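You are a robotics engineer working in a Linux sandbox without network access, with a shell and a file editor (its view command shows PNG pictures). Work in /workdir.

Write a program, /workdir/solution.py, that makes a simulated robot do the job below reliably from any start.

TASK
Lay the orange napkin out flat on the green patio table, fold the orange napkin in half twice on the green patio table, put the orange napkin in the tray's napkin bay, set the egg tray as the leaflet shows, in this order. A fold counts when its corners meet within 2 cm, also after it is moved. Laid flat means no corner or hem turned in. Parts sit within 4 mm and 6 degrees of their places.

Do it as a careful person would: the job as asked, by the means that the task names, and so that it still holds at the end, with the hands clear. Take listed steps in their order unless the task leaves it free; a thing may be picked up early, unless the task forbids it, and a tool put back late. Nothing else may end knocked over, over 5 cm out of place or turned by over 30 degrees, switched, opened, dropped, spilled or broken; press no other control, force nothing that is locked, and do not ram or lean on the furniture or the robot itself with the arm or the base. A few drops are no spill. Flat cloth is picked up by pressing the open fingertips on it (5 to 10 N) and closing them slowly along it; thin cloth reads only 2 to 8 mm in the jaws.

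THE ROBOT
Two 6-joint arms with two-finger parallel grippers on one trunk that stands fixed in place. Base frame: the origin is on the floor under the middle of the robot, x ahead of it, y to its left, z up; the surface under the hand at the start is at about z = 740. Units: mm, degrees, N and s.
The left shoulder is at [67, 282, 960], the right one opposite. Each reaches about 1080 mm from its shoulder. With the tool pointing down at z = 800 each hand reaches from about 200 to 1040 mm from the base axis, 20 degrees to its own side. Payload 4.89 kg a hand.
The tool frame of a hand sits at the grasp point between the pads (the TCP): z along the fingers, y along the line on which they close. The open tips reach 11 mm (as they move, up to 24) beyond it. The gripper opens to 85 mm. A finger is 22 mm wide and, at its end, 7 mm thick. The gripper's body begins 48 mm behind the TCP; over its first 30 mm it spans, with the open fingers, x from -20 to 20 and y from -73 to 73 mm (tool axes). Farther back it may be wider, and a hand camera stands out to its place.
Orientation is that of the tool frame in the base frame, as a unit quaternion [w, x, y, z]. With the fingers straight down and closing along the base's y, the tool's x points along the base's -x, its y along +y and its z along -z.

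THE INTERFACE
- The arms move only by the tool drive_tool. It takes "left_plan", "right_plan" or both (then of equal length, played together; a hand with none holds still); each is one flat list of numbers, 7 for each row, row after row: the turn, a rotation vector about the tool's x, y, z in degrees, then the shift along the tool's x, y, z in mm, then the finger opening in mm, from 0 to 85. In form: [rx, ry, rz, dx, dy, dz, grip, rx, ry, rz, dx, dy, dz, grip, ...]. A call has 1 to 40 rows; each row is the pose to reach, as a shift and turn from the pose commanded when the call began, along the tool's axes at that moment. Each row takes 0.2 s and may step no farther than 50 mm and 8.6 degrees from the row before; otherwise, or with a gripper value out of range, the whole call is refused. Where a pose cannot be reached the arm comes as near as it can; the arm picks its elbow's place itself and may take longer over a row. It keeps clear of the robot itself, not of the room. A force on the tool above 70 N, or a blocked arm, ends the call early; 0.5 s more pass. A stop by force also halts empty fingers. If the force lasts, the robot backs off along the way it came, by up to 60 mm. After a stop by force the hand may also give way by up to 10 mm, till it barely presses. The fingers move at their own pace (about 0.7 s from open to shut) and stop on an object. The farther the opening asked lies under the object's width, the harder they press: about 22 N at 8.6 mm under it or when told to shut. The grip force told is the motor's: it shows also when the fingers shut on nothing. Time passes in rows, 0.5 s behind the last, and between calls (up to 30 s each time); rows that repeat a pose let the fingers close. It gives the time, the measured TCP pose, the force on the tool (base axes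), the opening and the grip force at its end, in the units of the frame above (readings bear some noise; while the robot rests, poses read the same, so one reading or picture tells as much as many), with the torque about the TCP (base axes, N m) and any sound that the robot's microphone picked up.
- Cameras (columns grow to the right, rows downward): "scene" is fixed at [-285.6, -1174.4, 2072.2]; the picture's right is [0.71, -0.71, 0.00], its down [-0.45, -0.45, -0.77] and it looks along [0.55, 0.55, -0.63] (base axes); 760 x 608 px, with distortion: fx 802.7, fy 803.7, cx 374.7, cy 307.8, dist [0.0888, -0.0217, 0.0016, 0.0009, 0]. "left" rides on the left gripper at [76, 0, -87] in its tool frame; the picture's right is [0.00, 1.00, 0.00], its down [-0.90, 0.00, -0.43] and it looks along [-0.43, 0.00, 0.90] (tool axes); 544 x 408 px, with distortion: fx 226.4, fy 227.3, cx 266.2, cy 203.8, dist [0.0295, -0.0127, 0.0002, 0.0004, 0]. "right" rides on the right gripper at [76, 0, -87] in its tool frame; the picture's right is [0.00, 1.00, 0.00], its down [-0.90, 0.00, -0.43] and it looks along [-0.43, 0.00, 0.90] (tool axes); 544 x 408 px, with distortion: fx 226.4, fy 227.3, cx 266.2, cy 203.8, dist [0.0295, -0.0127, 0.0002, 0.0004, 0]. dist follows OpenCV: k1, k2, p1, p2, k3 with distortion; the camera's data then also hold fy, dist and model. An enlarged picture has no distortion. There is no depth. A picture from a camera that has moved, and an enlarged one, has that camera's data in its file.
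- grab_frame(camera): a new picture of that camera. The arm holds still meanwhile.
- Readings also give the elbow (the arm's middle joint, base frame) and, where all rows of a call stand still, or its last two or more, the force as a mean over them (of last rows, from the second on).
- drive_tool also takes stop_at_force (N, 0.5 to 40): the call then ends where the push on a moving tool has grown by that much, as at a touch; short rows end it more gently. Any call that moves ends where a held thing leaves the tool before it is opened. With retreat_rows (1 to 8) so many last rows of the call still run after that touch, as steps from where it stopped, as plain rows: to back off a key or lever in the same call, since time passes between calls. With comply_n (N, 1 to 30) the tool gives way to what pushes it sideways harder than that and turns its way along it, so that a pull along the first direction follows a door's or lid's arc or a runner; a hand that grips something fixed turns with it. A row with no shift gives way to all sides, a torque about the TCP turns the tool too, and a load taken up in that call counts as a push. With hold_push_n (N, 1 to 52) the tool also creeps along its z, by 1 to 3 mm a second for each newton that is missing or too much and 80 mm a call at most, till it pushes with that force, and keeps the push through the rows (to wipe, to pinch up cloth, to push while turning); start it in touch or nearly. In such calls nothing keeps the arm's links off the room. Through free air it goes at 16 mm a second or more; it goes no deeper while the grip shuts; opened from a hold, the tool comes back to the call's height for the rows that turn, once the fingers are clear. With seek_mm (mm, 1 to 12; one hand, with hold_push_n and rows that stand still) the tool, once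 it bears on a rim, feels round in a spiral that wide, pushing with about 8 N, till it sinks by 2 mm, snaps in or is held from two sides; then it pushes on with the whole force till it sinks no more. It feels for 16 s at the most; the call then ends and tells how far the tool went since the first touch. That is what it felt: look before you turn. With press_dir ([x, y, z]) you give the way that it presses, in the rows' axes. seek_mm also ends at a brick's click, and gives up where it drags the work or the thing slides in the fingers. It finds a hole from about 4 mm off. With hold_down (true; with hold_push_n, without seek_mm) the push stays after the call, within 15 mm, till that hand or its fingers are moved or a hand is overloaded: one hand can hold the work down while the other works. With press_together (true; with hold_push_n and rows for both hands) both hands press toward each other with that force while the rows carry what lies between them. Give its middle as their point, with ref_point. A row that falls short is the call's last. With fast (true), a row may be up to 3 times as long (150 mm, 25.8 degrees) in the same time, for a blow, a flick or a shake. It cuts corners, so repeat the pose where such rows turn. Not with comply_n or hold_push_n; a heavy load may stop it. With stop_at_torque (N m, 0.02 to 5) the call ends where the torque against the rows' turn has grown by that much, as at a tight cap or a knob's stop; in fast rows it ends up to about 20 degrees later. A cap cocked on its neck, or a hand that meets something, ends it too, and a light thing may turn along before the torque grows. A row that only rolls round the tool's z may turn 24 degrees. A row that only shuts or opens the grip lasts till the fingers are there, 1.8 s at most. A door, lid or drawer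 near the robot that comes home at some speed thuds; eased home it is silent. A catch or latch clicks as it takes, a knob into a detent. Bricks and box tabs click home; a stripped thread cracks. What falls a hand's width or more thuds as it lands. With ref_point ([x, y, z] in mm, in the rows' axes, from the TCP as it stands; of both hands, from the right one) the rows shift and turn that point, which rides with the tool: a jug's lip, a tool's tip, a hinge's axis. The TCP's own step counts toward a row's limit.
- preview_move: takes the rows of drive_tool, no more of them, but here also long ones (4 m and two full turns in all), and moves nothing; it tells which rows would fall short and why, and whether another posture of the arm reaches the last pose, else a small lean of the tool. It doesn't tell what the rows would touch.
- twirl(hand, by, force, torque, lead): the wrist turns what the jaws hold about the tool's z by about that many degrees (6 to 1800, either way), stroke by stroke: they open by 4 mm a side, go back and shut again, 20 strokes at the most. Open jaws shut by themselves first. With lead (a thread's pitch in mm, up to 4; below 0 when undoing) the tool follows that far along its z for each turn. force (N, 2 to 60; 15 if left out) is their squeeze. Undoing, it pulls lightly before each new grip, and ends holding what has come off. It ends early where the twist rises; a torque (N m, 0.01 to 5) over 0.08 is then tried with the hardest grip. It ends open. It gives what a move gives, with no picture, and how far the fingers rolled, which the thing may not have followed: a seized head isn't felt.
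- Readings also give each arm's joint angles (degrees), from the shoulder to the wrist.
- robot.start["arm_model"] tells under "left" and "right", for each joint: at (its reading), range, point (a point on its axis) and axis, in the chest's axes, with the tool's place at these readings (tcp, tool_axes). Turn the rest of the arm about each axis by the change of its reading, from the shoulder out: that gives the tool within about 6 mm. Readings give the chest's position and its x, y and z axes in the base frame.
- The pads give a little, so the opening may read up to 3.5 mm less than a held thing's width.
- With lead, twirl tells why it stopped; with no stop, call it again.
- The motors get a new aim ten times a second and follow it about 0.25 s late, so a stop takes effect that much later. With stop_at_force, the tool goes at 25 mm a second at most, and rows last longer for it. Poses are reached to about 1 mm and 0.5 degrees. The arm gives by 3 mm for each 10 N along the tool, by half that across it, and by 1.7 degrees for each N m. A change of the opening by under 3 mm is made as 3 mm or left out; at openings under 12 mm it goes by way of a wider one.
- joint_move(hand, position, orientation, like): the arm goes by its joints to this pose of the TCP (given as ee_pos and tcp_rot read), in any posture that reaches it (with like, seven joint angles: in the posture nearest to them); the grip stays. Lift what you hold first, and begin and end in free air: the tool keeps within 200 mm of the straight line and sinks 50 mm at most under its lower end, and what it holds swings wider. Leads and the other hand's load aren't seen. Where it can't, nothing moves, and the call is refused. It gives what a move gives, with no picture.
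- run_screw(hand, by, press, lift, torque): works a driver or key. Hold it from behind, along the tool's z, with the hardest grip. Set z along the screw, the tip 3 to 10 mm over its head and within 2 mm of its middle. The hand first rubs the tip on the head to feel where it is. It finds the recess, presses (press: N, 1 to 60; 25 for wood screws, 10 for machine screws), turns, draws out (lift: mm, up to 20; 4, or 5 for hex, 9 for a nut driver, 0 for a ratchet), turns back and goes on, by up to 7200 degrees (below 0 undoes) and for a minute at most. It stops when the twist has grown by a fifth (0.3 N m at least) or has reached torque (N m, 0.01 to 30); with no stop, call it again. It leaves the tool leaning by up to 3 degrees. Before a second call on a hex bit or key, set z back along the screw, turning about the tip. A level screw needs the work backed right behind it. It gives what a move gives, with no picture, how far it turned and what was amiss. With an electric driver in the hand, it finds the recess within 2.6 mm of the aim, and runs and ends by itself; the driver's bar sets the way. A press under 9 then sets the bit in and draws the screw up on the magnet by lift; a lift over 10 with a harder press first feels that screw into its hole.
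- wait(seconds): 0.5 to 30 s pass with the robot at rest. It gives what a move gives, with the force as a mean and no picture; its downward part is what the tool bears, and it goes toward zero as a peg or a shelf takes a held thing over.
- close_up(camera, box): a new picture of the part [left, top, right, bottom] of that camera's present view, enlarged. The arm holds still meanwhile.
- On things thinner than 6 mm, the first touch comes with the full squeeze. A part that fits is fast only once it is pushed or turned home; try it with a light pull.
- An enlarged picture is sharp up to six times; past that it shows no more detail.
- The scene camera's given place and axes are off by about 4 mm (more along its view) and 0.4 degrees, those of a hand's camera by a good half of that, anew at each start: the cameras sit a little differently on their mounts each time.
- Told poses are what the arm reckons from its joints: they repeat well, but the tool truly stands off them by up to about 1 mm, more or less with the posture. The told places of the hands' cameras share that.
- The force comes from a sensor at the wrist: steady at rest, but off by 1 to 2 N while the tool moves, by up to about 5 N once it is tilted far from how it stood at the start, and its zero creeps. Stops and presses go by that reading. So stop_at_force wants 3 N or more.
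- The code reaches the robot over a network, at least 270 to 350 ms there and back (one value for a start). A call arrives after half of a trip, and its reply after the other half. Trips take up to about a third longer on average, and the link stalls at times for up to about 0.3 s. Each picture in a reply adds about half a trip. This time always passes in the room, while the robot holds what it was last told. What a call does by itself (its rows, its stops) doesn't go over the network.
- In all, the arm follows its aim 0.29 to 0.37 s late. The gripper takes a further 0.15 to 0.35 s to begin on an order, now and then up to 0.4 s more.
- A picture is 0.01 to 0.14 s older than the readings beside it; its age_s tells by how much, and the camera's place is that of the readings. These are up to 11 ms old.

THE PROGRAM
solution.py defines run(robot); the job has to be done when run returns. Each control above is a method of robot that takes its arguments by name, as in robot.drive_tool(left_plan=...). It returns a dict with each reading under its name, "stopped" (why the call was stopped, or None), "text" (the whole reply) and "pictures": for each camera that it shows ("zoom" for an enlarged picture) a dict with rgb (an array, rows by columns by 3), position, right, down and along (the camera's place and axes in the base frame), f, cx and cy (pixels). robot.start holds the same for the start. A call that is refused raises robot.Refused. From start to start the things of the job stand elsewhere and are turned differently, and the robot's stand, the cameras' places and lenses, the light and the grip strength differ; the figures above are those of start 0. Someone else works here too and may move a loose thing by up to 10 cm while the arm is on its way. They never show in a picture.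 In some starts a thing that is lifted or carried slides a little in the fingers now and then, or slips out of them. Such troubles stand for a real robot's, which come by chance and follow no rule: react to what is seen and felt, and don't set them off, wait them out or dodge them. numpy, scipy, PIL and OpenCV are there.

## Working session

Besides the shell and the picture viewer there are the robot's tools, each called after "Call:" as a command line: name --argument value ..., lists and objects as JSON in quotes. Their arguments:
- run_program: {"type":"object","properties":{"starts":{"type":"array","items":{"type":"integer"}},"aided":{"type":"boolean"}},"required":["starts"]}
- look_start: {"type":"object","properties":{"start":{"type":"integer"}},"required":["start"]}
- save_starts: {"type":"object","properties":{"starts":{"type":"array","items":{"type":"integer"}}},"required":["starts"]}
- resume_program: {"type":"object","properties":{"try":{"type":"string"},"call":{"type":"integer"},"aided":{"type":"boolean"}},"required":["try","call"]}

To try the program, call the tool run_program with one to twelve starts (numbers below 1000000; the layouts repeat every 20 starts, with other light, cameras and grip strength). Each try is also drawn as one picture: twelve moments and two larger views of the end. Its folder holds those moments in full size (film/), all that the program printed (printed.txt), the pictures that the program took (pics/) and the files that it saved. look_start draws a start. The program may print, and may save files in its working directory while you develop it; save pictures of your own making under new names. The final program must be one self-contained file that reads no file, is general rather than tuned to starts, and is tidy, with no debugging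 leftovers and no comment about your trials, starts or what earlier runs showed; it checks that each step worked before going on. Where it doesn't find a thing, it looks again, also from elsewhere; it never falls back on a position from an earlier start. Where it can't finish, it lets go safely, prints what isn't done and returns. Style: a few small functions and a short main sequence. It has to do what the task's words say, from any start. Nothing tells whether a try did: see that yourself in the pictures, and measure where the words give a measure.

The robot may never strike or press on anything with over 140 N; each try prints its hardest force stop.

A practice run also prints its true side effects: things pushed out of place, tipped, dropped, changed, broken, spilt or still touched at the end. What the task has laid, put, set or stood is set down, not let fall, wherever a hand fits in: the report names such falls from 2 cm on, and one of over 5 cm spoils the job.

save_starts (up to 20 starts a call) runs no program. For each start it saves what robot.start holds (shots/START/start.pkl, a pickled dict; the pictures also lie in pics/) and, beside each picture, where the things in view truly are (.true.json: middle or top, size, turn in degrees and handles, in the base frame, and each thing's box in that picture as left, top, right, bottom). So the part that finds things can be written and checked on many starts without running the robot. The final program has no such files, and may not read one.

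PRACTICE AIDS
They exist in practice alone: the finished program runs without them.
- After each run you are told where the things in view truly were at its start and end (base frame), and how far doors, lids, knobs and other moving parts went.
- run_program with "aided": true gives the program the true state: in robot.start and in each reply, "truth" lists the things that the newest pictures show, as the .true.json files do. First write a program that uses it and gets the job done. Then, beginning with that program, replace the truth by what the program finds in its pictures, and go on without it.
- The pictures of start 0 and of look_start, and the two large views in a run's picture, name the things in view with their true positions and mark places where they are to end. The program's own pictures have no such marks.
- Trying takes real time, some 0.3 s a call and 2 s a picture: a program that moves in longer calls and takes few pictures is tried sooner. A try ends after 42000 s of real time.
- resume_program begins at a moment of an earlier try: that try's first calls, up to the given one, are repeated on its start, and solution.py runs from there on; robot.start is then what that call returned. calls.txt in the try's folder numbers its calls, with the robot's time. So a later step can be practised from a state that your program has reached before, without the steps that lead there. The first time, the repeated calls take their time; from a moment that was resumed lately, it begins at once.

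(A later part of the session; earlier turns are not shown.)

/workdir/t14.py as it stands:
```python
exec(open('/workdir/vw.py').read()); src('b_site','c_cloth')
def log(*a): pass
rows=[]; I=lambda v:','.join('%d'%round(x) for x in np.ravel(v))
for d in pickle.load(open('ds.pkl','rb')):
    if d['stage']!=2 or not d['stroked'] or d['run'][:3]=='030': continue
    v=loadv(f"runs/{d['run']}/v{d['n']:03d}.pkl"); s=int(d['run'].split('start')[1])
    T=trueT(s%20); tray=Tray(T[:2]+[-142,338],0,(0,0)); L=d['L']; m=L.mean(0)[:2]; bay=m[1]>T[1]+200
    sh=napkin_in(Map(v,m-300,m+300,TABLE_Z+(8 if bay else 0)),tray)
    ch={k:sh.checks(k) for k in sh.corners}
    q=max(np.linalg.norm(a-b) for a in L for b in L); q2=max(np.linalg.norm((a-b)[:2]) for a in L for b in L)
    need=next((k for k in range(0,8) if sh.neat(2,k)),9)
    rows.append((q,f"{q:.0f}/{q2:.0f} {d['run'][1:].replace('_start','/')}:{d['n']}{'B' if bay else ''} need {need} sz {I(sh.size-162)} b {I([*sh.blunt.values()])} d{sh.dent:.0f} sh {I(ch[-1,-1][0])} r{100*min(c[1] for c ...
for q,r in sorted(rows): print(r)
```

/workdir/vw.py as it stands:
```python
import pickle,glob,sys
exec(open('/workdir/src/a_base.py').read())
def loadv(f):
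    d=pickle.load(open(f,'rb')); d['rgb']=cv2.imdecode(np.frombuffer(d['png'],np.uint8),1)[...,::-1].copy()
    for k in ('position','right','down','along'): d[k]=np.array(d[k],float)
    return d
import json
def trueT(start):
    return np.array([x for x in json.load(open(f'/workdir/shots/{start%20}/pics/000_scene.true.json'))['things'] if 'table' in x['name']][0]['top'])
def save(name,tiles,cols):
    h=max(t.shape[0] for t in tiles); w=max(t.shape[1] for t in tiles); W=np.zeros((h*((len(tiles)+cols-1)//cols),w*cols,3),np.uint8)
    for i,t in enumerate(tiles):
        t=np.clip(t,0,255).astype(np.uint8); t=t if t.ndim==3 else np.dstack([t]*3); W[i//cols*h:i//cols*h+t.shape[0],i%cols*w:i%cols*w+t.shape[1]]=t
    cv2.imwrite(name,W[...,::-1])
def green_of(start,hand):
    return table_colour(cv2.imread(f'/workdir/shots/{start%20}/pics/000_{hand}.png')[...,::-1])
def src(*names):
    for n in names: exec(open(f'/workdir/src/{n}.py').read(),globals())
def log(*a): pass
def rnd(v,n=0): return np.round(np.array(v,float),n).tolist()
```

```bash
cd /workdir && ./dec3.py 034_start44 034_start46 034_start51 034_start55 034_start42 2>&1 | cut -c1-210; python ds.py 031 032 033 034 && python t14.py | cut -c1-150
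```

```text
== 034_start44
  167 lay_tai+STOP73(left)+lay_acr 0.97 z0,0,0,0 | [317,315] g27 b[2,5,3,27] N0 d6 (-5,0 -1,-2 2,2 2,-3) sc32
  195 lay_acr 0.98 z2,12,9,12 | [315,318] g15 b[1,14,2,1] N0 d8 (3,3 5,-2 -8,3 -7,-3) sc33
  223 lay_acr 0.98 z2,0,0,0 | [317,320] g14 b[3,4,3,12] N0 d8 (-3,4 -3,-1 0,2 3,-3) sc32
  254 swing+slip_of 0.52 R(5,-2,2) L(8,-10,15) | [158,321] g7 b[5,4,3,2] N1 d3 (1,5 1,1) sc32
  292 second_+swing+slip_of 0.26 L2(4,-2,1) L3(2,6,1) L4(1,4,11) max 8/12 | [164,162] g6 b[6,3,2,3] N2 d3 (-3,4) sc32
  304 carry_t+slip_of 0.25 L2(5,-2,1) L3(6,8,3) L4(8,11,9) max 14/16 | [158,157] g9 b[6,2,3,9] N2 d6 (1,7) sc32
== 034_start46
  102 lay_tai+lay_acr 0.98 z0,5,9,3 | [320,317] g8 b[3,1,1,6] N0 d5 (4,-3 4,3 -4,0 -4,2) sc33
  133 swing+slip_of 0.5 R(-3,4,0) L(2,-3,1) | [160,323] g7 b[2,3,3,3] N1 d5 (-5,0 -1,1) sc33
  171 second_+swing+slip_of 0.26 L2(-4,4,0) L3(5,-8,9) L4(1,-2,8) max 15/17 | [165,167] g9 b[9,2,4,4] N2 d6 (7,13) sc32
  183 carry_t+slip_of 0.26 L2(-2,2,0) L3(10,-8,11) L4(8,4,10) max 16/19 | [164,161] g10 b[10,4,7,4] N2 d6 (12,12) sc32
== 034_start51
  103 lay_tai+lay_acr 0.96 z10,0,0,0 | [317,317] g9 b[6,3,2,2] N0 d8 (-1,3 0,-2 -1,1 -3,-5) sc32
  123 swing+STOP110(left) 0.97 z10,0,0,0 | [314,318] g8 b[5,3,2,3] N0 d6 (-2,3 0,-2 -5,1 -4,-5) sc32
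  154 swing+slip_of 0.5 R(-9,11,0) L(3,1,10) | [161,323] g11 b[10,1,3,3] N1 d4 (-4,9 0,-3) sc32
  191 second_+swing+slip_of 0.26 L2(-10,9,0) L3(0,-3,3) L4(-2,1,6) max 16/16 | [164,166] g11 b[10,5,7,4] N2 d5 (7,1) sc31
  203 carry_t+slip_of 0.26 L2(-7,5,0) L3(4,-4,7) L4(0,2,9) max 14/16 | [158,159] g10 b[7,3,7,7] N2 d6 (1,3) sc33
== 034_start55
  118 lay_tai+lay_acr 0.9 z0,14,8,0 | [318,312] g47 b[2,4,5,8] N0 d15 (2,2 4,-2 -11,2 -9,8) sc26
  146 lay_acr 0.96 z9,0,10,12 | [318,320] g10 b[2,6,2,2] N0 d8 (-5,4 -2,-4 0,1 0,-1) sc33
  177 swing+slip_of 0.5 R(3,-1,1) L(-3,0,0) | [161,323] g7 b[4,3,3,3] N1 d3 (2,3 0,0) sc29
  193 second_ 0.5 R(2,-1,1) L(-1,1,1) | [161,322] g10 b[4,3,3,3] N1 d3 (2,4 2,-3) sc32
  230 second_+swing+slip_of 0.26 L2(3,-2,0) L3(3,3,7) L4(-2,6,13) max 9/16 | [163,161] g5 b[5,3,2,3] N2 d2 (-1,3) sc34
  242 carry_t+slip_of 0.26 L2(3,-1,1) L3(9,1,7) L4(5,15,13) max 16/20 | [157,158] g9 b[8,2,1,9] N2 d6 (1,11) sc31
== 034_start42
  130 lay_tai+lay_acr 0.97 z6,0,0,0 | [319,314] g10 b[3,2,1,10] N0 d5 (0,2 -2,-2 -3,3 2,-2) sc32
  161 swing+slip_of 0.5 R(-8,6,4) L(0,-3,7) | [160,318] g7 b[6,2,4,2] N1 d4 (0,9 2,-4) sc33
  198 second_+swing+slip_of 0.27 L2(-6,4,3) L3(-4,4,13) L4(-10,18,8) max 21/22 | [165,161] g6 b[5,3,3,2] N2 d3 (-3,16) sc33
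  292 lay_tai+lay_acr 0.89 z3,0,0,1 | [316,302] g21 b[2,2,6,1] N0 d10 (4,2 5,7 -3,2 -4,-14) sc32
  314 lay_acr 0.99 z7,9,9,4 | [318,317] g7 b[5,3,2,3] N0 d4 (-1,3 -2,-4 0,2 3,-2) sc33
  345 swing+slip_of 0.5 R(-3,2,0) L(3,-1,0) | [161,322] g6 b[4,3,3,4] N1 d5 (1,4 7,-2) sc32
  374 second_+swing 0.5 R(-2,2,0) L(-7,-14,-6) | [162,322] g13 b[4,7,4,9] N1 d6 (2,5 0,12) sc32
  415 second_+swing+slip_of 0.26 L2(-2,0,0) L3(0,7,2) L4(1,7,4) max 8/9 | [163,159] g4 b[3,3,3,3] N2 d4 (1,4) sc34
  427 carry_t+slip_of 0.27 L2(-1,0,1) L3(11,4,2) L4(13,8,3) max 16/16 | [167,156] g15 b[5,2,11,7] N2 d6 (7,3) sc33
727 [213, 91, 125]
9/8 34/42:415 need 0 sz 1,-3 b 3,3,3,3 d4 sh 1,4 r34 L2 -2,0 L3 0,7 L4 1,7
12/8 34/44:292 need 0 sz 2,0 b 6,4,2,4 d3 sh -3,4 r32 L2 4,-2 L3 2,6 L4 1,4
13/9 32/26:346 need 0 sz -2,-1 b 3,2,11,2 d5 sh 2,3 r27 L2 -7,-1 L3 -3,-8 L4 -6,-6
13/6 33/21:252B need 0 sz -3,-1 b 4,4,4,9 d6 sh 2,-4 r33 L2 -4,1 L3 0,0 L4 2,1
14/12 33/25:215B need 0 sz -2,-5 b 3,6,5,8 d10 sh 5,-1 r33 L2 -1,1 L3 9,-6 L4 4,0
14/8 33/21:240 need 0 sz 1,-1 b 1,1,8,2 d3 sh -2,-3 r34 L2 -6,3 L3 -7,-3 L4 -6,-5
14/14 33/33:163 need 0 sz 3,2 b 6,3,7,3 d4 sh 6,9 r31 L2 2,-2 L3 8,-12 L4 8,-9
14/11 34/54:339 need 0 sz 0,-1 b 3,2,4,11 d3 sh 4,5 r32 L2 0,-1 L3 8,-8 L4 4,-7
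14/9 33/27:212 need 0 sz 3,3 b 2,2,12,3 d6 sh 4,11 r30 L2 0,2 L3 1,-6 L4 6,-5
15/12 31/2:306B need 0 sz 6,-1 b 8,3,9,8 d7 sh 5,0 r34 L2 -4,2 L3 8,1 L4 5,-1
15/12 31/2:308B need 0 sz 6,-1 b 6,2,8,6 d6 sh 5,0 r33 L2 -4,2 L3 8,1 L4 5,-1
15/13 33/25:203 need 0 sz 1,-1 b 3,3,3,3 d4 sh 4,2 r33 L2 -3,0 L3 9,-6 L4 1,-4
15/13 34/54:352B need 7 sz 4,-2 b 10,6,10,19 d9 sh 6,4 r33 L2 2,1 L3 10,-8 L4 4,-6
15/9 31/5:155 need 0 sz 2,2 b 3,2,6,3 d3 sh 1,-1 r33 L2 -9,-1 L3 -3,-5 L4 -2,-4
15/9 31/5:157 need 0 sz 7,6 b 2,2,3,2 d4 sh 2,0 r31 L2 -9,-1 L3 -3,-5 L4 -2,-4
15/15 33/33:175B need 0 sz -3,1 b 8,6,11,7 d10 sh 12,7 r33 L2 1,-1 L3 9,-12 L4 11,-6
16/14 34/51:203B need 0 sz -4,-3 b 7,3,6,7 d6 sh 1,3 r33 L2 -7,5 L3 4,-4 L4 0,2
16/16 34/51:191 need 0 sz 2,4 b 10,5,7,3 d4 sh 7,1 r31 L2 -10,9 L3 0,-3 L4 -2,1
16/9 31/18:212B need 0 sz -4,-5 b 6,3,5,8 d6 sh 3,-2 r32 L2 2,-1 L3 0,-3 L4 6,-7
16/9 31/18:214B need 0 sz -1,-4 b 3,2,3,7 d6 sh 2,-2 r31 L2 2,-1 L3 0,-3 L4 6,-7
16/13 32/31:185 need 6 sz 7,3 b 4,2,18,3 d8 sh 1,3 r31 L2 1,0 L3 -11,4 L4 -6,-5
16/9 34/55:230 need 0 sz 1,0 b 5,3,3,2 d3 sh -1,3 r34 L2 3,-2 L3 3,3 L4 -2,6
16/16 34/42:427B need 0 sz 5,-6 b 6,2,11,7 d6 sh 7,3 r33 L2 -1,0 L3 11,4 L4 13,8
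16/14 34/44:304B need 0 sz -4,-6 b 6,2,3,9 d5 sh 1,7 r32 L2 5,-2 L3 6,8 L4 8,11
16/9 31/5:177B need 0 sz 0,-2 b 7,3,3,7 d5 sh 2,0 r33 L2 -6,-1 L3 2,-4 L4 1,-2
16/9 31/5:179B need 0 sz 2,1 b 5,3,4,6 d5 sh 3,0 r32 L2 -6,-1 L3 2,-4 L4 1,-2
16/16 32/39:309 need 0 sz 2,0 b 4,3,12,2 d6 sh 3,10 r30 L2 -9,5 L3 -15,-4 L4 -13,1
17/9 31/5:169B need 0 sz 0,-3 b 7,3,3,7 d4 sh 2,-1 r33 L2 -6,-1 L3 3,-3 L4 3,-2
17/9 31/5:171B need 0 sz 1,1 b 4,2,3,6 d6 sh 4,0 r32 L2 -6,-1 L3 3,-3 L4 3,-2
17/8 31/18:204B need 0 sz -4,-5 b 7,3,5,7 d5 sh 4,-3 r32 L2 2,-1 L3 1,-2 L4 6,-6
17/8 31/18:206B need 0 sz -2,-4 b 3,2,2,7 d6 sh 2,-3 r31 L2 2,-1 L3 1,-2 L4 6,-6
17/12 31/2:298B need 0 sz 4,0 b 8,4,9,8 d6 sh 5,1 r34 L2 -3,2 L3 9,1 L4 7,0
17/12 31/2:300B need 0 sz 6,1 b 7,2,8,7 d6 sh 6,1 r33 L2 -3,2 L3 9,1 L4 7,0
17/15 34/46:171 need 0 sz 3,4 b 9,2,4,4 d6 sh 7,13 r32 L2 -4,4 L3 5,-8 L4 1,-2
18/15 34/47:220 need 3 sz 7,6 b 15,4,15,6 d6 sh 0,10 r30 L2 4,3 L3 1,2 L4 -10,9
18/13 31/2:283 need 0 sz 7,5 b 9,3,9,4 d7 sh 6,0 r34 L2 -5,0 L3 7,0 L4 7,-5
18/13 31/2:285 need 3 sz 11,6 b 8,1,9,5 d7 sh 7,0 r33 L2 -5,0 L3 7,0 L4 7,-5
18/14 31/12:218B need 1 sz -2,-1 b 5,5,9,7 d9 sh 15,-1 r32 L2 -1,0 L3 6,-8 L4 12,-5
18/14 31/12:220B need 1 sz -1,-1 b 5,5,10,6 d10 sh 15,-1 r31 L2 -1,0 L3 6,-8 L4 12,-5
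19/17 33/28:328 need 0 sz 4,2 b 10,3,9,3 d4 sh 13,1 r32 L2 -9,-2 L3 2,-15 L4 2,-13
19/15 33/37:344 need 0 sz 3,2 b 2,4,10,4 d4 sh -1,-2 r34 L2 -1,-4 L3 2,-15 L4 4,-14
19/16 34/46:183B need 0 sz 1,-1 b 9,4,6,4 d6 sh 12,11 r32 L2 -2,2 L3 10,-8 L4 8,4
20/13 34/54:220 need 0 sz 1,-1 b 6,5,4,3 d5 sh -5,3 r32 L2 -1,4 L3 5,-1 L4 -1,10
20/15 33/38:164B need 0 sz -5,1 b 7,4,5,7 d7 sh 2,5 r32 L2 -1,-1 L3 5,-14 L4 7,-10
20/17 32/20:304 need 5 sz 12,3 b 4,3,17,3 d8 sh -2,4 r31 L2 3,-1 L3 -10,0 L4 -13,-6
20/20 33/32:176 need 9 sz 2,9 b 13,2,4,9 d6 sh -8,-15 r28 L2 5,0 L3 6,-8 L4 -4,9
20/16 31/12:210B need 2 sz -3,1 b 5,5,9,7 d8 sh 17,1 r32 L2 -1,1 L3 6,-7 L4 14,-4
20/16 31/12:212B need 2 sz -2,1 b 7,4,9,6 d10 sh 17,3 r31 L2 -1,1 L3 6,-7 L4 14,-4
20/16 34/55:242B need 0 sz -4,-4 b 8,3,2,8 d8 sh 1,11 r31 L2 3,-1 L3 9,1 L4 5,15
21/18 31/12:195 need 9 sz 3,0 b 5,4,3,2 d5 sh -19,3 r31 L2 -2,1 L3 6,-7 L4 15,-4
21/18 31/12:197 need 5 sz 6,3 b 4,3,4,2 d5 sh 19,3 r31 L2 -2,1 L3 6,-7 L4 15,-4
22/15 31/10:181 need 0 sz 8,1 b 10,2,10,4 d5 sh 11,0 r34 L2 -6,1 L3 8,-1 L4 9,0
22/15 31/10:183 need 3 sz 11,5 b 9,2,8,4 d6 sh 12,1 r33 L2 -6,1 L3 8,-1 L4 9,0
22/16 31/10:203B need 0 sz 4,-2 b 10,3,11,9 d7 sh 12,3 r33 L2 -2,1 L3 13,0 L4 14,3
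22/16 31/10:205B need 0 sz 4,0 b 9,1,11,8 d5 sh 12,3 r32 L2 -2,1 L3 13,0 L4 14,3
22/19 33/38:152 need 0 sz 2,6 b 3,3,4,3 d3 sh 2,0 r32 L2 -4,-1 L3 -2,-19 L4 1,-19
22/20 31/7:238 need 0 sz 4,1 b 4,4,8,6 d5 sh 13,4 r32 L2 2,-1 L3 5,-13 L4 19,-5
22/20 31/7:240 need 1 sz 8,6 b 2,3,7,4 d5 sh 14,6 r30 L2 2,-1 L3 5,-13 L4 19,-5
22/21 34/42:198 need 2 sz 4,-1 b 5,3,4,2 d4 sh -2,16 r33 L2 -6,4 L3 -4,4 L4 -10,18
22/18 31/13:285B need 9 sz 8,-2 b 9,7,9,16 d5 sh -19,3 r32 L2 0,6 L3 9,-6 L4 18,3
22/18 31/13:287B need 9 sz 3,4 b 10,4,6,15 d5 sh -18,3 r31 L2 0,6 L3 9,-6 L4 18,3
23/14 34/54:232B need 7 sz -3,-3 b 4,7,6,19 d11 sh -3,5 r32 L2 0,3 L3 6,-1 L4 4,13
23/18 31/13:277B need 9 sz 4,0 b 10,7,7,16 d4 sh -18,2 r32 L2 0,6 L3 10,-6 L4 18,2
23/18 31/13:279B need 9 sz 5,3 b 10,4,7,15 d6 sh -19,2 r32 L2 0,6 L3 10,-6 L4 18,2
24/17 31/10:195B need 0 sz 4,-4 b 8,2,11,9 d5 sh 12,0 r33 L2 -2,2 L3 13,3 L4 15,5
24/17 31/10:197B need 0 sz 4,0 b 7,1,11,8 d6 sh 10,3 r32 L2 -2,2 L3 13,3 L4 15,5
24/18 31/13:263 need 9 sz 2,2 b 6,2,7,3 d4 sh -18,7 r29 L2 -2,7 L3 3,-9 L4 16,4
24/18 31/13:265 need 5 sz 7,6 b 5,2,7,2 d6 sh 19,8 r29 L2 -2,7 L3 3,-9 L4 16,4
24/23 34/54:494 need 9 sz 0,3 b 8,3,2,3 d5 sh 0,17 r25 L2 -2,0 L3 20,-8 L4 11,7
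25/24 32/35:205 need 5 sz 12,2 b 8,2,16,2 d9 sh -4,4 r32 L2 7,-3 L3 -14,-9 L4 -17,-6
25/22 32/24:267 need 9 sz 17,13 b 2,6,23,6 d10 sh -2,-3 r33 L2 -2,-1 L3 -16,-11 L4 -21,-8
25/23 34/40:229 need 9 sz 1,6 b 9,2,2,3 d8 sh 1,-17 r29 L2 1,7 L3 16,-5 L4 8,17
26/26 34/52:192B need 1 sz -2,5 b 6,5,2,12 d10 sh -8,-9 r29 L2 -4,7 L3 0,5 L4 -9,24
26/24 31/7:252B need 3 sz 2,-5 b 13,4,6,9 d8 sh 17,-1 r33 L2 3,0 L3 9,-12 L4 23,-8
26/24 31/7:254B need 3 sz 3,0 b 12,2,5,7 d11 sh 18,-2 r32 L2 3,0 L3 9,-12 L4 23,-8
26/24 31/7:260B need 4 sz 0,-3 b 12,4,5,7 d12 sh 18,-2 r33 L2 4,-1 L3 9,-12 L4 23,-8
26/24 31/7:262B need 4 sz 2,1 b 11,3,5,7 d12 sh 18,-1 r32 L2 4,-1 L3 9,-12 L4 23,-8
26/26 34/52:180 need 1 sz 0,5 b 5,3,2,3 d5 sh -7,-8 r27 L2 -5,9 L3 -4,5 L4 -7,25
27/27 33/36:250 need 2 sz 0,9 b 13,2,8,3 d3 sh 2,10 r32 L2 -9,2 L3 7,-20 L4 -3,-6
27/24 32/23:196 need 9 sz 17,-1 b 1,4,5,10 d13 sh -5,-3 r31 L2 -10,-5 L3 -20,-4 L4 3,1
27/27 34/59:337B need 0 sz -7,3 b 7,4,4,8 d6 sh -1,-7 r33 L2 -7,7 L3 -3,9 L4 -7,26
28/28 33/28:163 need 0 sz 1,8 b 9,2,7,3 d4 sh -1,7 r33 L2 -3,2 L3 9,-23 L4 -1,-14
28/28 34/47:406B need 0 sz -4,-5 b 10,3,11,9 d9 sh -2,3 r30 L2 10,3 L3 -6,26 L4 -7,5
28/28 34/59:325 need 1 sz 3,3 b 10,3,2,2 d4 sh -1,-10 r32 L2 -9,8 L3 -12,10 L4 -14,24
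28/27 34/59:191 need 9 sz 13,-3 b 2,7,3,5 d3 sh -17,1 r19 L2 -20,-1 L3 -27,-1 L4 -5,6
29/29 34/47:394 need 0 sz 3,-1 b 8,4,7,5 d8 sh -1,0 r32 L2 7,0 L3 -5,26 L4 -10,5
29/29 34/40:550 need 5 sz 7,2 b 17,4,9,9 d7 sh 18,0 r32 L2 0,2 L3 23,-15 L4 19,-12
30/29 33/28:176B need 2 sz 2,7 b 14,5,7,11 d7 sh 3,11 r33 L2 -1,1 L3 16,-23 L4 8,-12
30/29 34/43:189 need 9 sz 1,16 b 8,4,10,2 d4 sh -2,16 r32 L2 3,0 L3 4,-29 L4 -3,-11
31/30 32/26:179 need 9 sz 15,3 b 7,3,18,4 d10 sh 4,13 r32 L2 -12,6 L3 -30,1 L4 -28,7
31/29 34/43:475 need 9 sz 9,-1 b 6,6,13,5 d4 sh -12,-6 r31 L2 -3,3 L3 10,7 L4 25,12
35/35 32/28:298 need 9 sz 18,3 b 5,4,20,3 d8 sh 0,1 r29 L2 -17,4 L3 -35,-4 L4 -28,-3
38/36 31/8:269 need 7 sz 14,0 b 9,5,7,3 d5 sh -6,-3 r31 L2 -31,2 L3 -21,-17 L4 4,9
38/36 31/8:271 need 9 sz 19,1 b 9,4,4,2 d4 sh -6,-2 r29 L2 -31,2 L3 -21,-17 L4 4,9
38/37 31/8:283B need 9 sz 13,-2 b 10,5,5,28 d6 sh -4,1 r30 L2 -27,-2 L3 -18,-19 L4 6,9
38/37 31/8:285B need 9 sz 13,0 b 10,11,4,27 d6 sh -5,0 r30 L2 -27,-2 L3 -18,-19 L4 6,9
38/37 31/8:291B need 9 sz 14,-2 b 10,10,5,27 d5 sh -5,-1 r29 L2 -29,-1 L3 -18,-18 L4 5,11
38/37 31/8:293B need 9 sz 14,0 b 10,10,3,26 d5 sh -4,-2 r30 L2 -29,-1 L3 -18,-18 L4 5,11
39/39 31/9:215 need 9 sz 2,21 b 25,2,6,5 d8 sh 9,-10 r29 L2 14,-1 L3 32,-22 L4 8,7
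39/39 31/9:217 need 9 sz 9,25 b 25,1,7,3 d10 sh 8,-10 r27 L2 14,-1 L3 32,-22 L4 8,7
41/41 31/9:243B need 9 sz 5,16 b 19,2,1,18 d11 sh 3,-16 r30 L2 16,0 L3 35,-22 L4 8,3
41/41 31/9:245B need 9 sz 2,16 b 19,2,1,10 d11 sh 3,-16 r29 L2 16,0 L3 35,-22 L4 8,3
41/41 31/9:251B need 9 sz 16,17 b 20,3,1,11 d17 sh 2,-16 r30 L2 16,-1 L3 35,-22 L4 7,4
41/41 31/9:253B need 9 sz 2,17 b 19,2,1,10 d12 sh 3,-16 r29 L2 16,-1 L3 35,-22 L4 7,4
43/38 34/43:334 need 9 sz 0,-14 b 2,2,2,2 d3 sh -5,-1 r15 L2 7,1 L3 23,2 L4 18,34
44/38 31/9:229B need 9 sz 0,18 b 21,3,1,7 d13 sh 4,-15 r30 L2 16,1 L3 35,-15 L4 9,5
62/61 31/16:214B need 9 sz 0,-6 b 7,7,11,25 d5 sh 3,8 r8 L2 4,3 L3 9,-10 L4 25,49
62/61 31/16:216B need 9 sz 0,-5 b 6,3,9,24 d5 sh 3,8 r8 L2 4,3 L3 9,-10 L4 25,49
63/62 31/16:222B need 9 sz 0,-5 b 7,8,12,25 d5 sh 3,8 r8 L2 3,2 L3 8,-12 L4 24,48
63/62 31/16:224B need 9 sz -1,-5 b 6,3,8,25 d4 sh 2,8 r8 L2 3,2 L3 8,-12 L4 24,48
63/63 31/16:200 need 9 sz 1,0 b 4,5,9,3 d3 sh 1,-1 r16 L2 3,2 L3 4,-14 L4 28,44
63/63 31/16:202 need 9 sz 4,2 b 4,6,9,2 d4 sh 3,11 r10 L2 3,2 L3 4,-14 L4 28,44
88/88 32/34:316 need 9 sz 8,14 b 5,4,4,5 d17 sh 5,8 r6 L2 -11,4 L3 -15,-23 L4 -18,65
104/104 32/23:335 need 9 sz 1,5 b 2,2,19,3 d7 sh 1,4 r25 L2 -1,2 L3 -8,-13 L4 46,76
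122/122 33/30:292 need 9 sz 2,7 b 4,3,15,3 d5 sh 8,-12 r20 L2 -1,5 L3 -2,-12 L4 52,97
152/152 33/37:216 need 9 sz 3,55 b 28,17,64,40 d27 sh 6,4 r11 L2 99,115 L3 10,3 L4 98,78
152/152 33/30:179 need 9 sz 3,5 b 5,3,15,3 d5 sh 11,-7 r23 L2 -5,1 L3 -7,-10 L4 87,109
158/158 31/1:212B need 9 sz 2,-2 b 10,1,3,16 d8 sh 6,0 r19 L2 1,1 L3 4,-9 L4 117,102
158/158 31/1:214B need 9 sz 5,1 b 9,1,5,15 d7 sh 6,1 r18 L2 1,1 L3 4,-9 L4 117,102
159/159 31/1:220B need 9 sz 1,-2 b 9,1,8,15 d9 sh 6,0 r20 L2 1,1 L3 4,-9 L4 117,103
159/159 31/1:222B need 9 sz 4,2 b 8,1,3,14 d8 sh 5,0 r18 L2 1,1 L3 4,-9 L4 117,103
166/166 31/18:190 need 9 sz 1,-4 b 5,2,10,4 d2 sh 4,-9 r13 L2 2,-1 L3 2,-6 L4 109,121
166/166 31/18:192 need 9 sz 6,-1 b 4,1,7,3 d3 sh 4,-9 r14 L2 2,-1 L3 2,-6 L4 109,121
174/174 31/1:198 need 9 sz 2,2 b 2,2,8,5 d7 sh 1,3 r11 L2 0,2 L3 1,-13 L4 112,121
174/174 31/1:200 need 9 sz 9,8 b 2,1,5,9 d7 sh 2,4 r10 L2 0,2 L3 1,-13 L4 112,121
```

```bash
cd /workdir && cat w4.py; python w4.py 1 034; python w4.py 1 033
```

```text
import re,glob,sys,ast,numpy as np
def parse(run):
    out=[]
    for l in open(run+'/log.txt'):
        m=re.match(r'#(\d+) (\S+)',l)
        if not m: 
            if out and l.startswith('   corner'): out[-1]['note']=l.strip()
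            continue
        k=re.search(r'(\[\[.*\]\])',l)
        out.append(dict(n=int(m[1]),who=m[2],c=np.array(ast.literal_eval(k[1]),float) if k else None,h={h:(np.array(ast.literal_eval('['+p+']')),float(w)) for h,p,w in re.findall(r'([LR])\[([^\]]*)\] F\[[^\]]*\] w(\S+)',l)},line=l))
    return out
s=lambda v:','.join('%d'%round(x) for x in v)
for run in sorted(glob.glob('runs/'+sys.argv[2]+'_start*')):
    E=parse(run)
    for i,e in enumerate(E):
        if e['who']!='slip_off' or E[i-1]['who']!='swing': continue
        j=max(k for k in range(i) if E[k]['who']=='see_napkin' and E[k]['c'] is not None and 'close_up' in E[k]['line']); c0=E[j]['c']
        ax=0 if np.ptp(c0[:,0])>200 else 1
        if str(ax)!=sys.argv[1]: continue
        sw=[k for k in range(j,i) if E[k]['who']=='swing']
        if len(sw)<3: continue
        cp=E[sw[0]-1]['c']; c135=E[sw[1]]['c']; c180=E[sw[2]]['c']; rel=E[i+1]['c']
        fin=[k for k in range(i,len(E)) if E[k]['who']=='see_napkin' and 'close_up' in E[k]['line']]
        fin=E[fin[min(1,len(fin)-1)]]['c'] if fin else rel
        o=np.argsort(c0[:,ax]); low,top=list(o[:2]),list(o[2:]); txt=''
        if ax==0:
            low.sort(key=lambda j:c0[j,1]); top.sort(key=lambda j:c0[j,1]); prs=zip('RL',low,top)
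        else:
            low.sort(key=lambda j:c0[j,2]); top.sort(key=lambda j:c0[j,2]); prs=[(min(E[sw[0]]['h'],key=lambda h:E[sw[0]]['h'][h][0][0]),low[0],top[0])]
        for h,a,b in prs:
            g=E[sw[0]-1]['h'].get(h) or [e['h'][h] for e in E[j:sw[0]] if e['who']=='pinch' and h in e['h']][-1]
            t=E[sw[2]]['h'][h][0]; S=315-(g[0][ax]-cp[a,ax]); S0=c0[b,ax]-g[0][ax]
            txt+=f" |{h} pinch {s((cp-c0)[a,:2])} sw {s((c135-cp)[a,:2])} end {s((fin-c135)[a,:2])} s {S0:.0f}/{S:.0f} zc{cp[b,2]-740:.0f} tcp-hem {t[ax]-rel[b,ax]:.0f}>{t[ax]-fin[b,ax]:.0f} e {s((fin[b]-fin[a])[:2])}"
            if ax: txt+=f" inset {g[0][0]-c0[b,0]:.0f} -> {t[0]-fin[b,0]:.0f} tcp-L1 {s(t[:2]-c135[a,:2])}"
        print(run[5:].replace('_start','/'),txt)
034/40  |L pinch 7,-2 sw 0,0 end -2,3 s 26/23 zc4 tcp-hem -8>26 e 16,-5 inset 16 -> 7 tcp-L1 21,24
034/40  |L pinch 4,0 sw 0,0 end 1,-3 s 22/27 zc0 tcp-hem 14>40 e 19,-12 inset 18 -> 1 tcp-L1 21,25
034/42  |R pinch -1,5 sw 0,0 end -1,-2 s 26/29 zc0 tcp-hem -13>9 e -10,18 inset 20 -> 24 tcp-L1 13,25
034/42  |R pinch 2,6 sw 0,0 end -2,-1 s 13/36 zc12 tcp-hem 21>25 e 0,7 inset 21 -> 18 tcp-L1 16,31
034/43  |L pinch 3,3 sw 0,0 end 0,1 s 26/29 zc6 tcp-hem 16>30 e -3,-11 inset 22 -> 24 tcp-L1 21,20
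034/43  |L pinch 5,3 sw 0,0 end 0,-1 s 26/28 zc0 tcp-hem 5>8 e 18,34 inset 19 -> 4 tcp-L1 22,41
034/43  |L pinch 3,2 sw 0,0 end -2,-2 s 17/39 zc8 tcp-hem 10>18 e 28,9 inset 6 -> -1 tcp-L1 25,25
034/44  |L pinch 3,0 sw 0,0 end -2,-1 s 25/25 zc1 tcp-hem -0>20 e 1,4 inset 22 -> 22 tcp-L1 21,23
034/46  |L pinch 3,3 sw -1,2 end -2,0 s 27/29 zc0 tcp-hem 8>26 e 1,-2 inset 24 -> 22 tcp-L1 21,24
034/47  |R pinch 11,5 sw 0,0 end -3,-1 s 25/30 zc1 tcp-hem -8>16 e -10,9 inset 24 -> 31 tcp-L1 18,24
034/47  |L pinch 4,0 sw 0,0 end 0,-2 s 27/35 zc13 tcp-hem 15>28 e -10,5 inset 24 -> 30 tcp-L1 20,31
034/50  |R pinch 2,-1 sw 0,0 end -1,0 s 6/33 zc8 tcp-hem 10>10 e -3,19 inset 19 -> 20 tcp-L1 16,29
034/51  |L pinch 2,2 sw 0,0 end -4,0 s 26/26 zc1 tcp-hem -1>22 e -2,1 inset 20 -> 19 tcp-L1 13,23
034/52  |L pinch 1,2 sw 0,0 end -1,1 s 15/29 zc10 tcp-hem -1>-0 e -2,16 inset 23 -> 23 tcp-L1 20,17
034/54  |L pinch 2,0 sw 0,0 end -13,-11 s 24/27 zc2 tcp-hem -17>26 e -1,10 inset 19 -> 36 tcp-L1 22,25
034/54  |L pinch 4,5 sw -1,-1 end -4,-1 s 25/33 zc1 tcp-hem 6>30 e 4,-7 inset 25 -> 22 tcp-L1 22,22
034/54  |L pinch 3,3 sw 0,0 end -2,0 s 23/30 zc10 tcp-hem 2>14 e 11,7 inset 19 -> 8 tcp-L1 17,21
034/55  |L pinch 0,0 sw 0,0 end -4,-2 s 26/33 zc1 tcp-hem 5>22 e -2,6 inset 23 -> 27 tcp-L1 21,26
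034/59  |L pinch 0,3 sw 0,0 end -10,-11 s 28/31 zc7 tcp-hem 3>30 e -5,6 inset 4 -> 17 tcp-L1 2,25
034/59  |L pinch 1,1 sw 0,0 end 0,-3 s 22/36 zc13 tcp-hem -0>4 e -5,16 inset 22 -> 25 tcp-L1 20,17
033/21  |L pinch 0,2 sw 0,0 end -3,-2 s 15/29 zc5 tcp-hem 8>19 e -7,-3 inset 23 -> 27 tcp-L1 17,14
033/22  |R pinch 2,4 sw 0,0 end -1,-1 s 21/30 zc7 tcp-hem 3>3 e 9,7 inset 22 -> 11 tcp-L1 19,9
033/25  |L pinch 0,3 sw 0,0 end -3,-1 s 23/29 zc0 tcp-hem -2>23 e 1,-4 inset 26 -> 18 tcp-L1 16,18
033/27  |R pinch 4,4 sw 0,0 end 4,-22 s 20/26 zc4 tcp-hem 7>42 e 6,-5 inset 21 -> 10 tcp-L1 20,15
033/28  |R pinch 0,4 sw 0,0 end -1,3 s 24/30 zc0 tcp-hem 12>27 e -1,-14 inset 24 -> 21 tcp-L1 19,16
033/28  |R pinch 1,1 sw 0,0 end -3,0 s 21/28 zc4 tcp-hem 13>32 e 2,-15 inset 22 -> 20 tcp-L1 19,17
033/29  |L pinch 4,-3 sw 0,0 end 0,0 s 21/26 zc1 tcp-hem -8>-8 e 12,28 inset 21 -> 5 tcp-L1 17,20
033/30  |R pinch 0,3 sw 1,-1 end -3,0 s 22/28 zc0 tcp-hem -92>-92 e 92,108 inset 23 -> -70 tcp-L1 19,16
033/30  |R pinch 3,2 sw 0,0 end -3,1 s 23/32 zc0 tcp-hem -79>-82 e 53,92 inset 23 -> -29 tcp-L1 21,11
033/32  |L pinch 3,1 sw 0,0 end -2,-2 s 23/26 zc1 tcp-hem -8>12 e -4,9 inset 22 -> 27 tcp-L1 21,18
033/33  |L pinch 1,3 sw 0,0 end 2,-8 s 21/28 zc10 tcp-hem 2>33 e 8,-9 inset 24 -> 11 tcp-L1 21,16
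033/36  |L pinch 2,5 sw 0,0 end -3,-1 s 18/30 zc0 tcp-hem 6>23 e -3,-6 inset 26 -> 20 tcp-L1 14,16
033/37  |L pinch 0,1 sw 0,-1 end -3,-2 s 24/32 zc0 tcp-hem -4>30 e 4,-14 inset 22 -> 18 tcp-L1 19,14
033/38  |L pinch 1,4 sw 0,0 end -2,2 s 22/26 zc0 tcp-hem 21>31 e 5,-18 inset 25 -> 16 tcp-L1 19,15
```

```bash
cd /workdir && cat sheets.py; H=110 ./sheets.py v/a.png 4 034_start52:180 034_start59:325 034_start42:198 034_start47:394 034_start40:229 034_start54:494 034_start44:292 034_start55:230
```

```text
#!/usr/bin/env python
"""sheets.py out cols  run:call ... : top-down maps of napkin views with true corners"""
exec(open('/workdir/vw.py').read()); src('b_site','c_cloth')
tiles=[]
for a in sys.argv[3:]:
    run,n=a.split(':'); d=loadv(f'/workdir/runs/{run}/v{int(n):03d}.pkl')
    nap=[t for t in d['truth'] if t['name']=='orange napkin'][0]; c=np.array(nap['own_corners']); m=np.array(nap['centre'][:2]) if 'centre' in nap else c[:,:2].mean(0)
    half=int(__import__('os').environ.get('H',0)) or (130 if nap['lies_open']<0.4 else 190); cell=half/190
    xy=np.stack(np.meshgrid(m[0]+half-cell*np.arange(380),m[1]+half-cell*np.arange(380),indexing='ij'),-1)
    px=project(d,np.dstack([xy,np.full((380,380),745.)])).astype(np.float32)
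    im=cv2.remap(d['rgb'],px,None,cv2.INTER_CUBIC)
    for i,p in enumerate(c):
        q=d['position']+(p-d['position'])*(745-d['position'][2])/(p[2]-d['position'][2])
        u=(int((m[1]+half-q[1])/cell),int((m[0]+half-q[0])/cell)); cv2.circle(im,u,3,(0,0,255),-1); cv2.putText(im,str(i),(u[0]+3,u[1]-3),0,.4,(0,0,255),1)
    cv2.putText(im,a.replace('_start','/'),(3,14),0,.5,(255,255,255),1); tiles.append(im)
save(sys.argv[1],tiles,int(sys.argv[2]))
```

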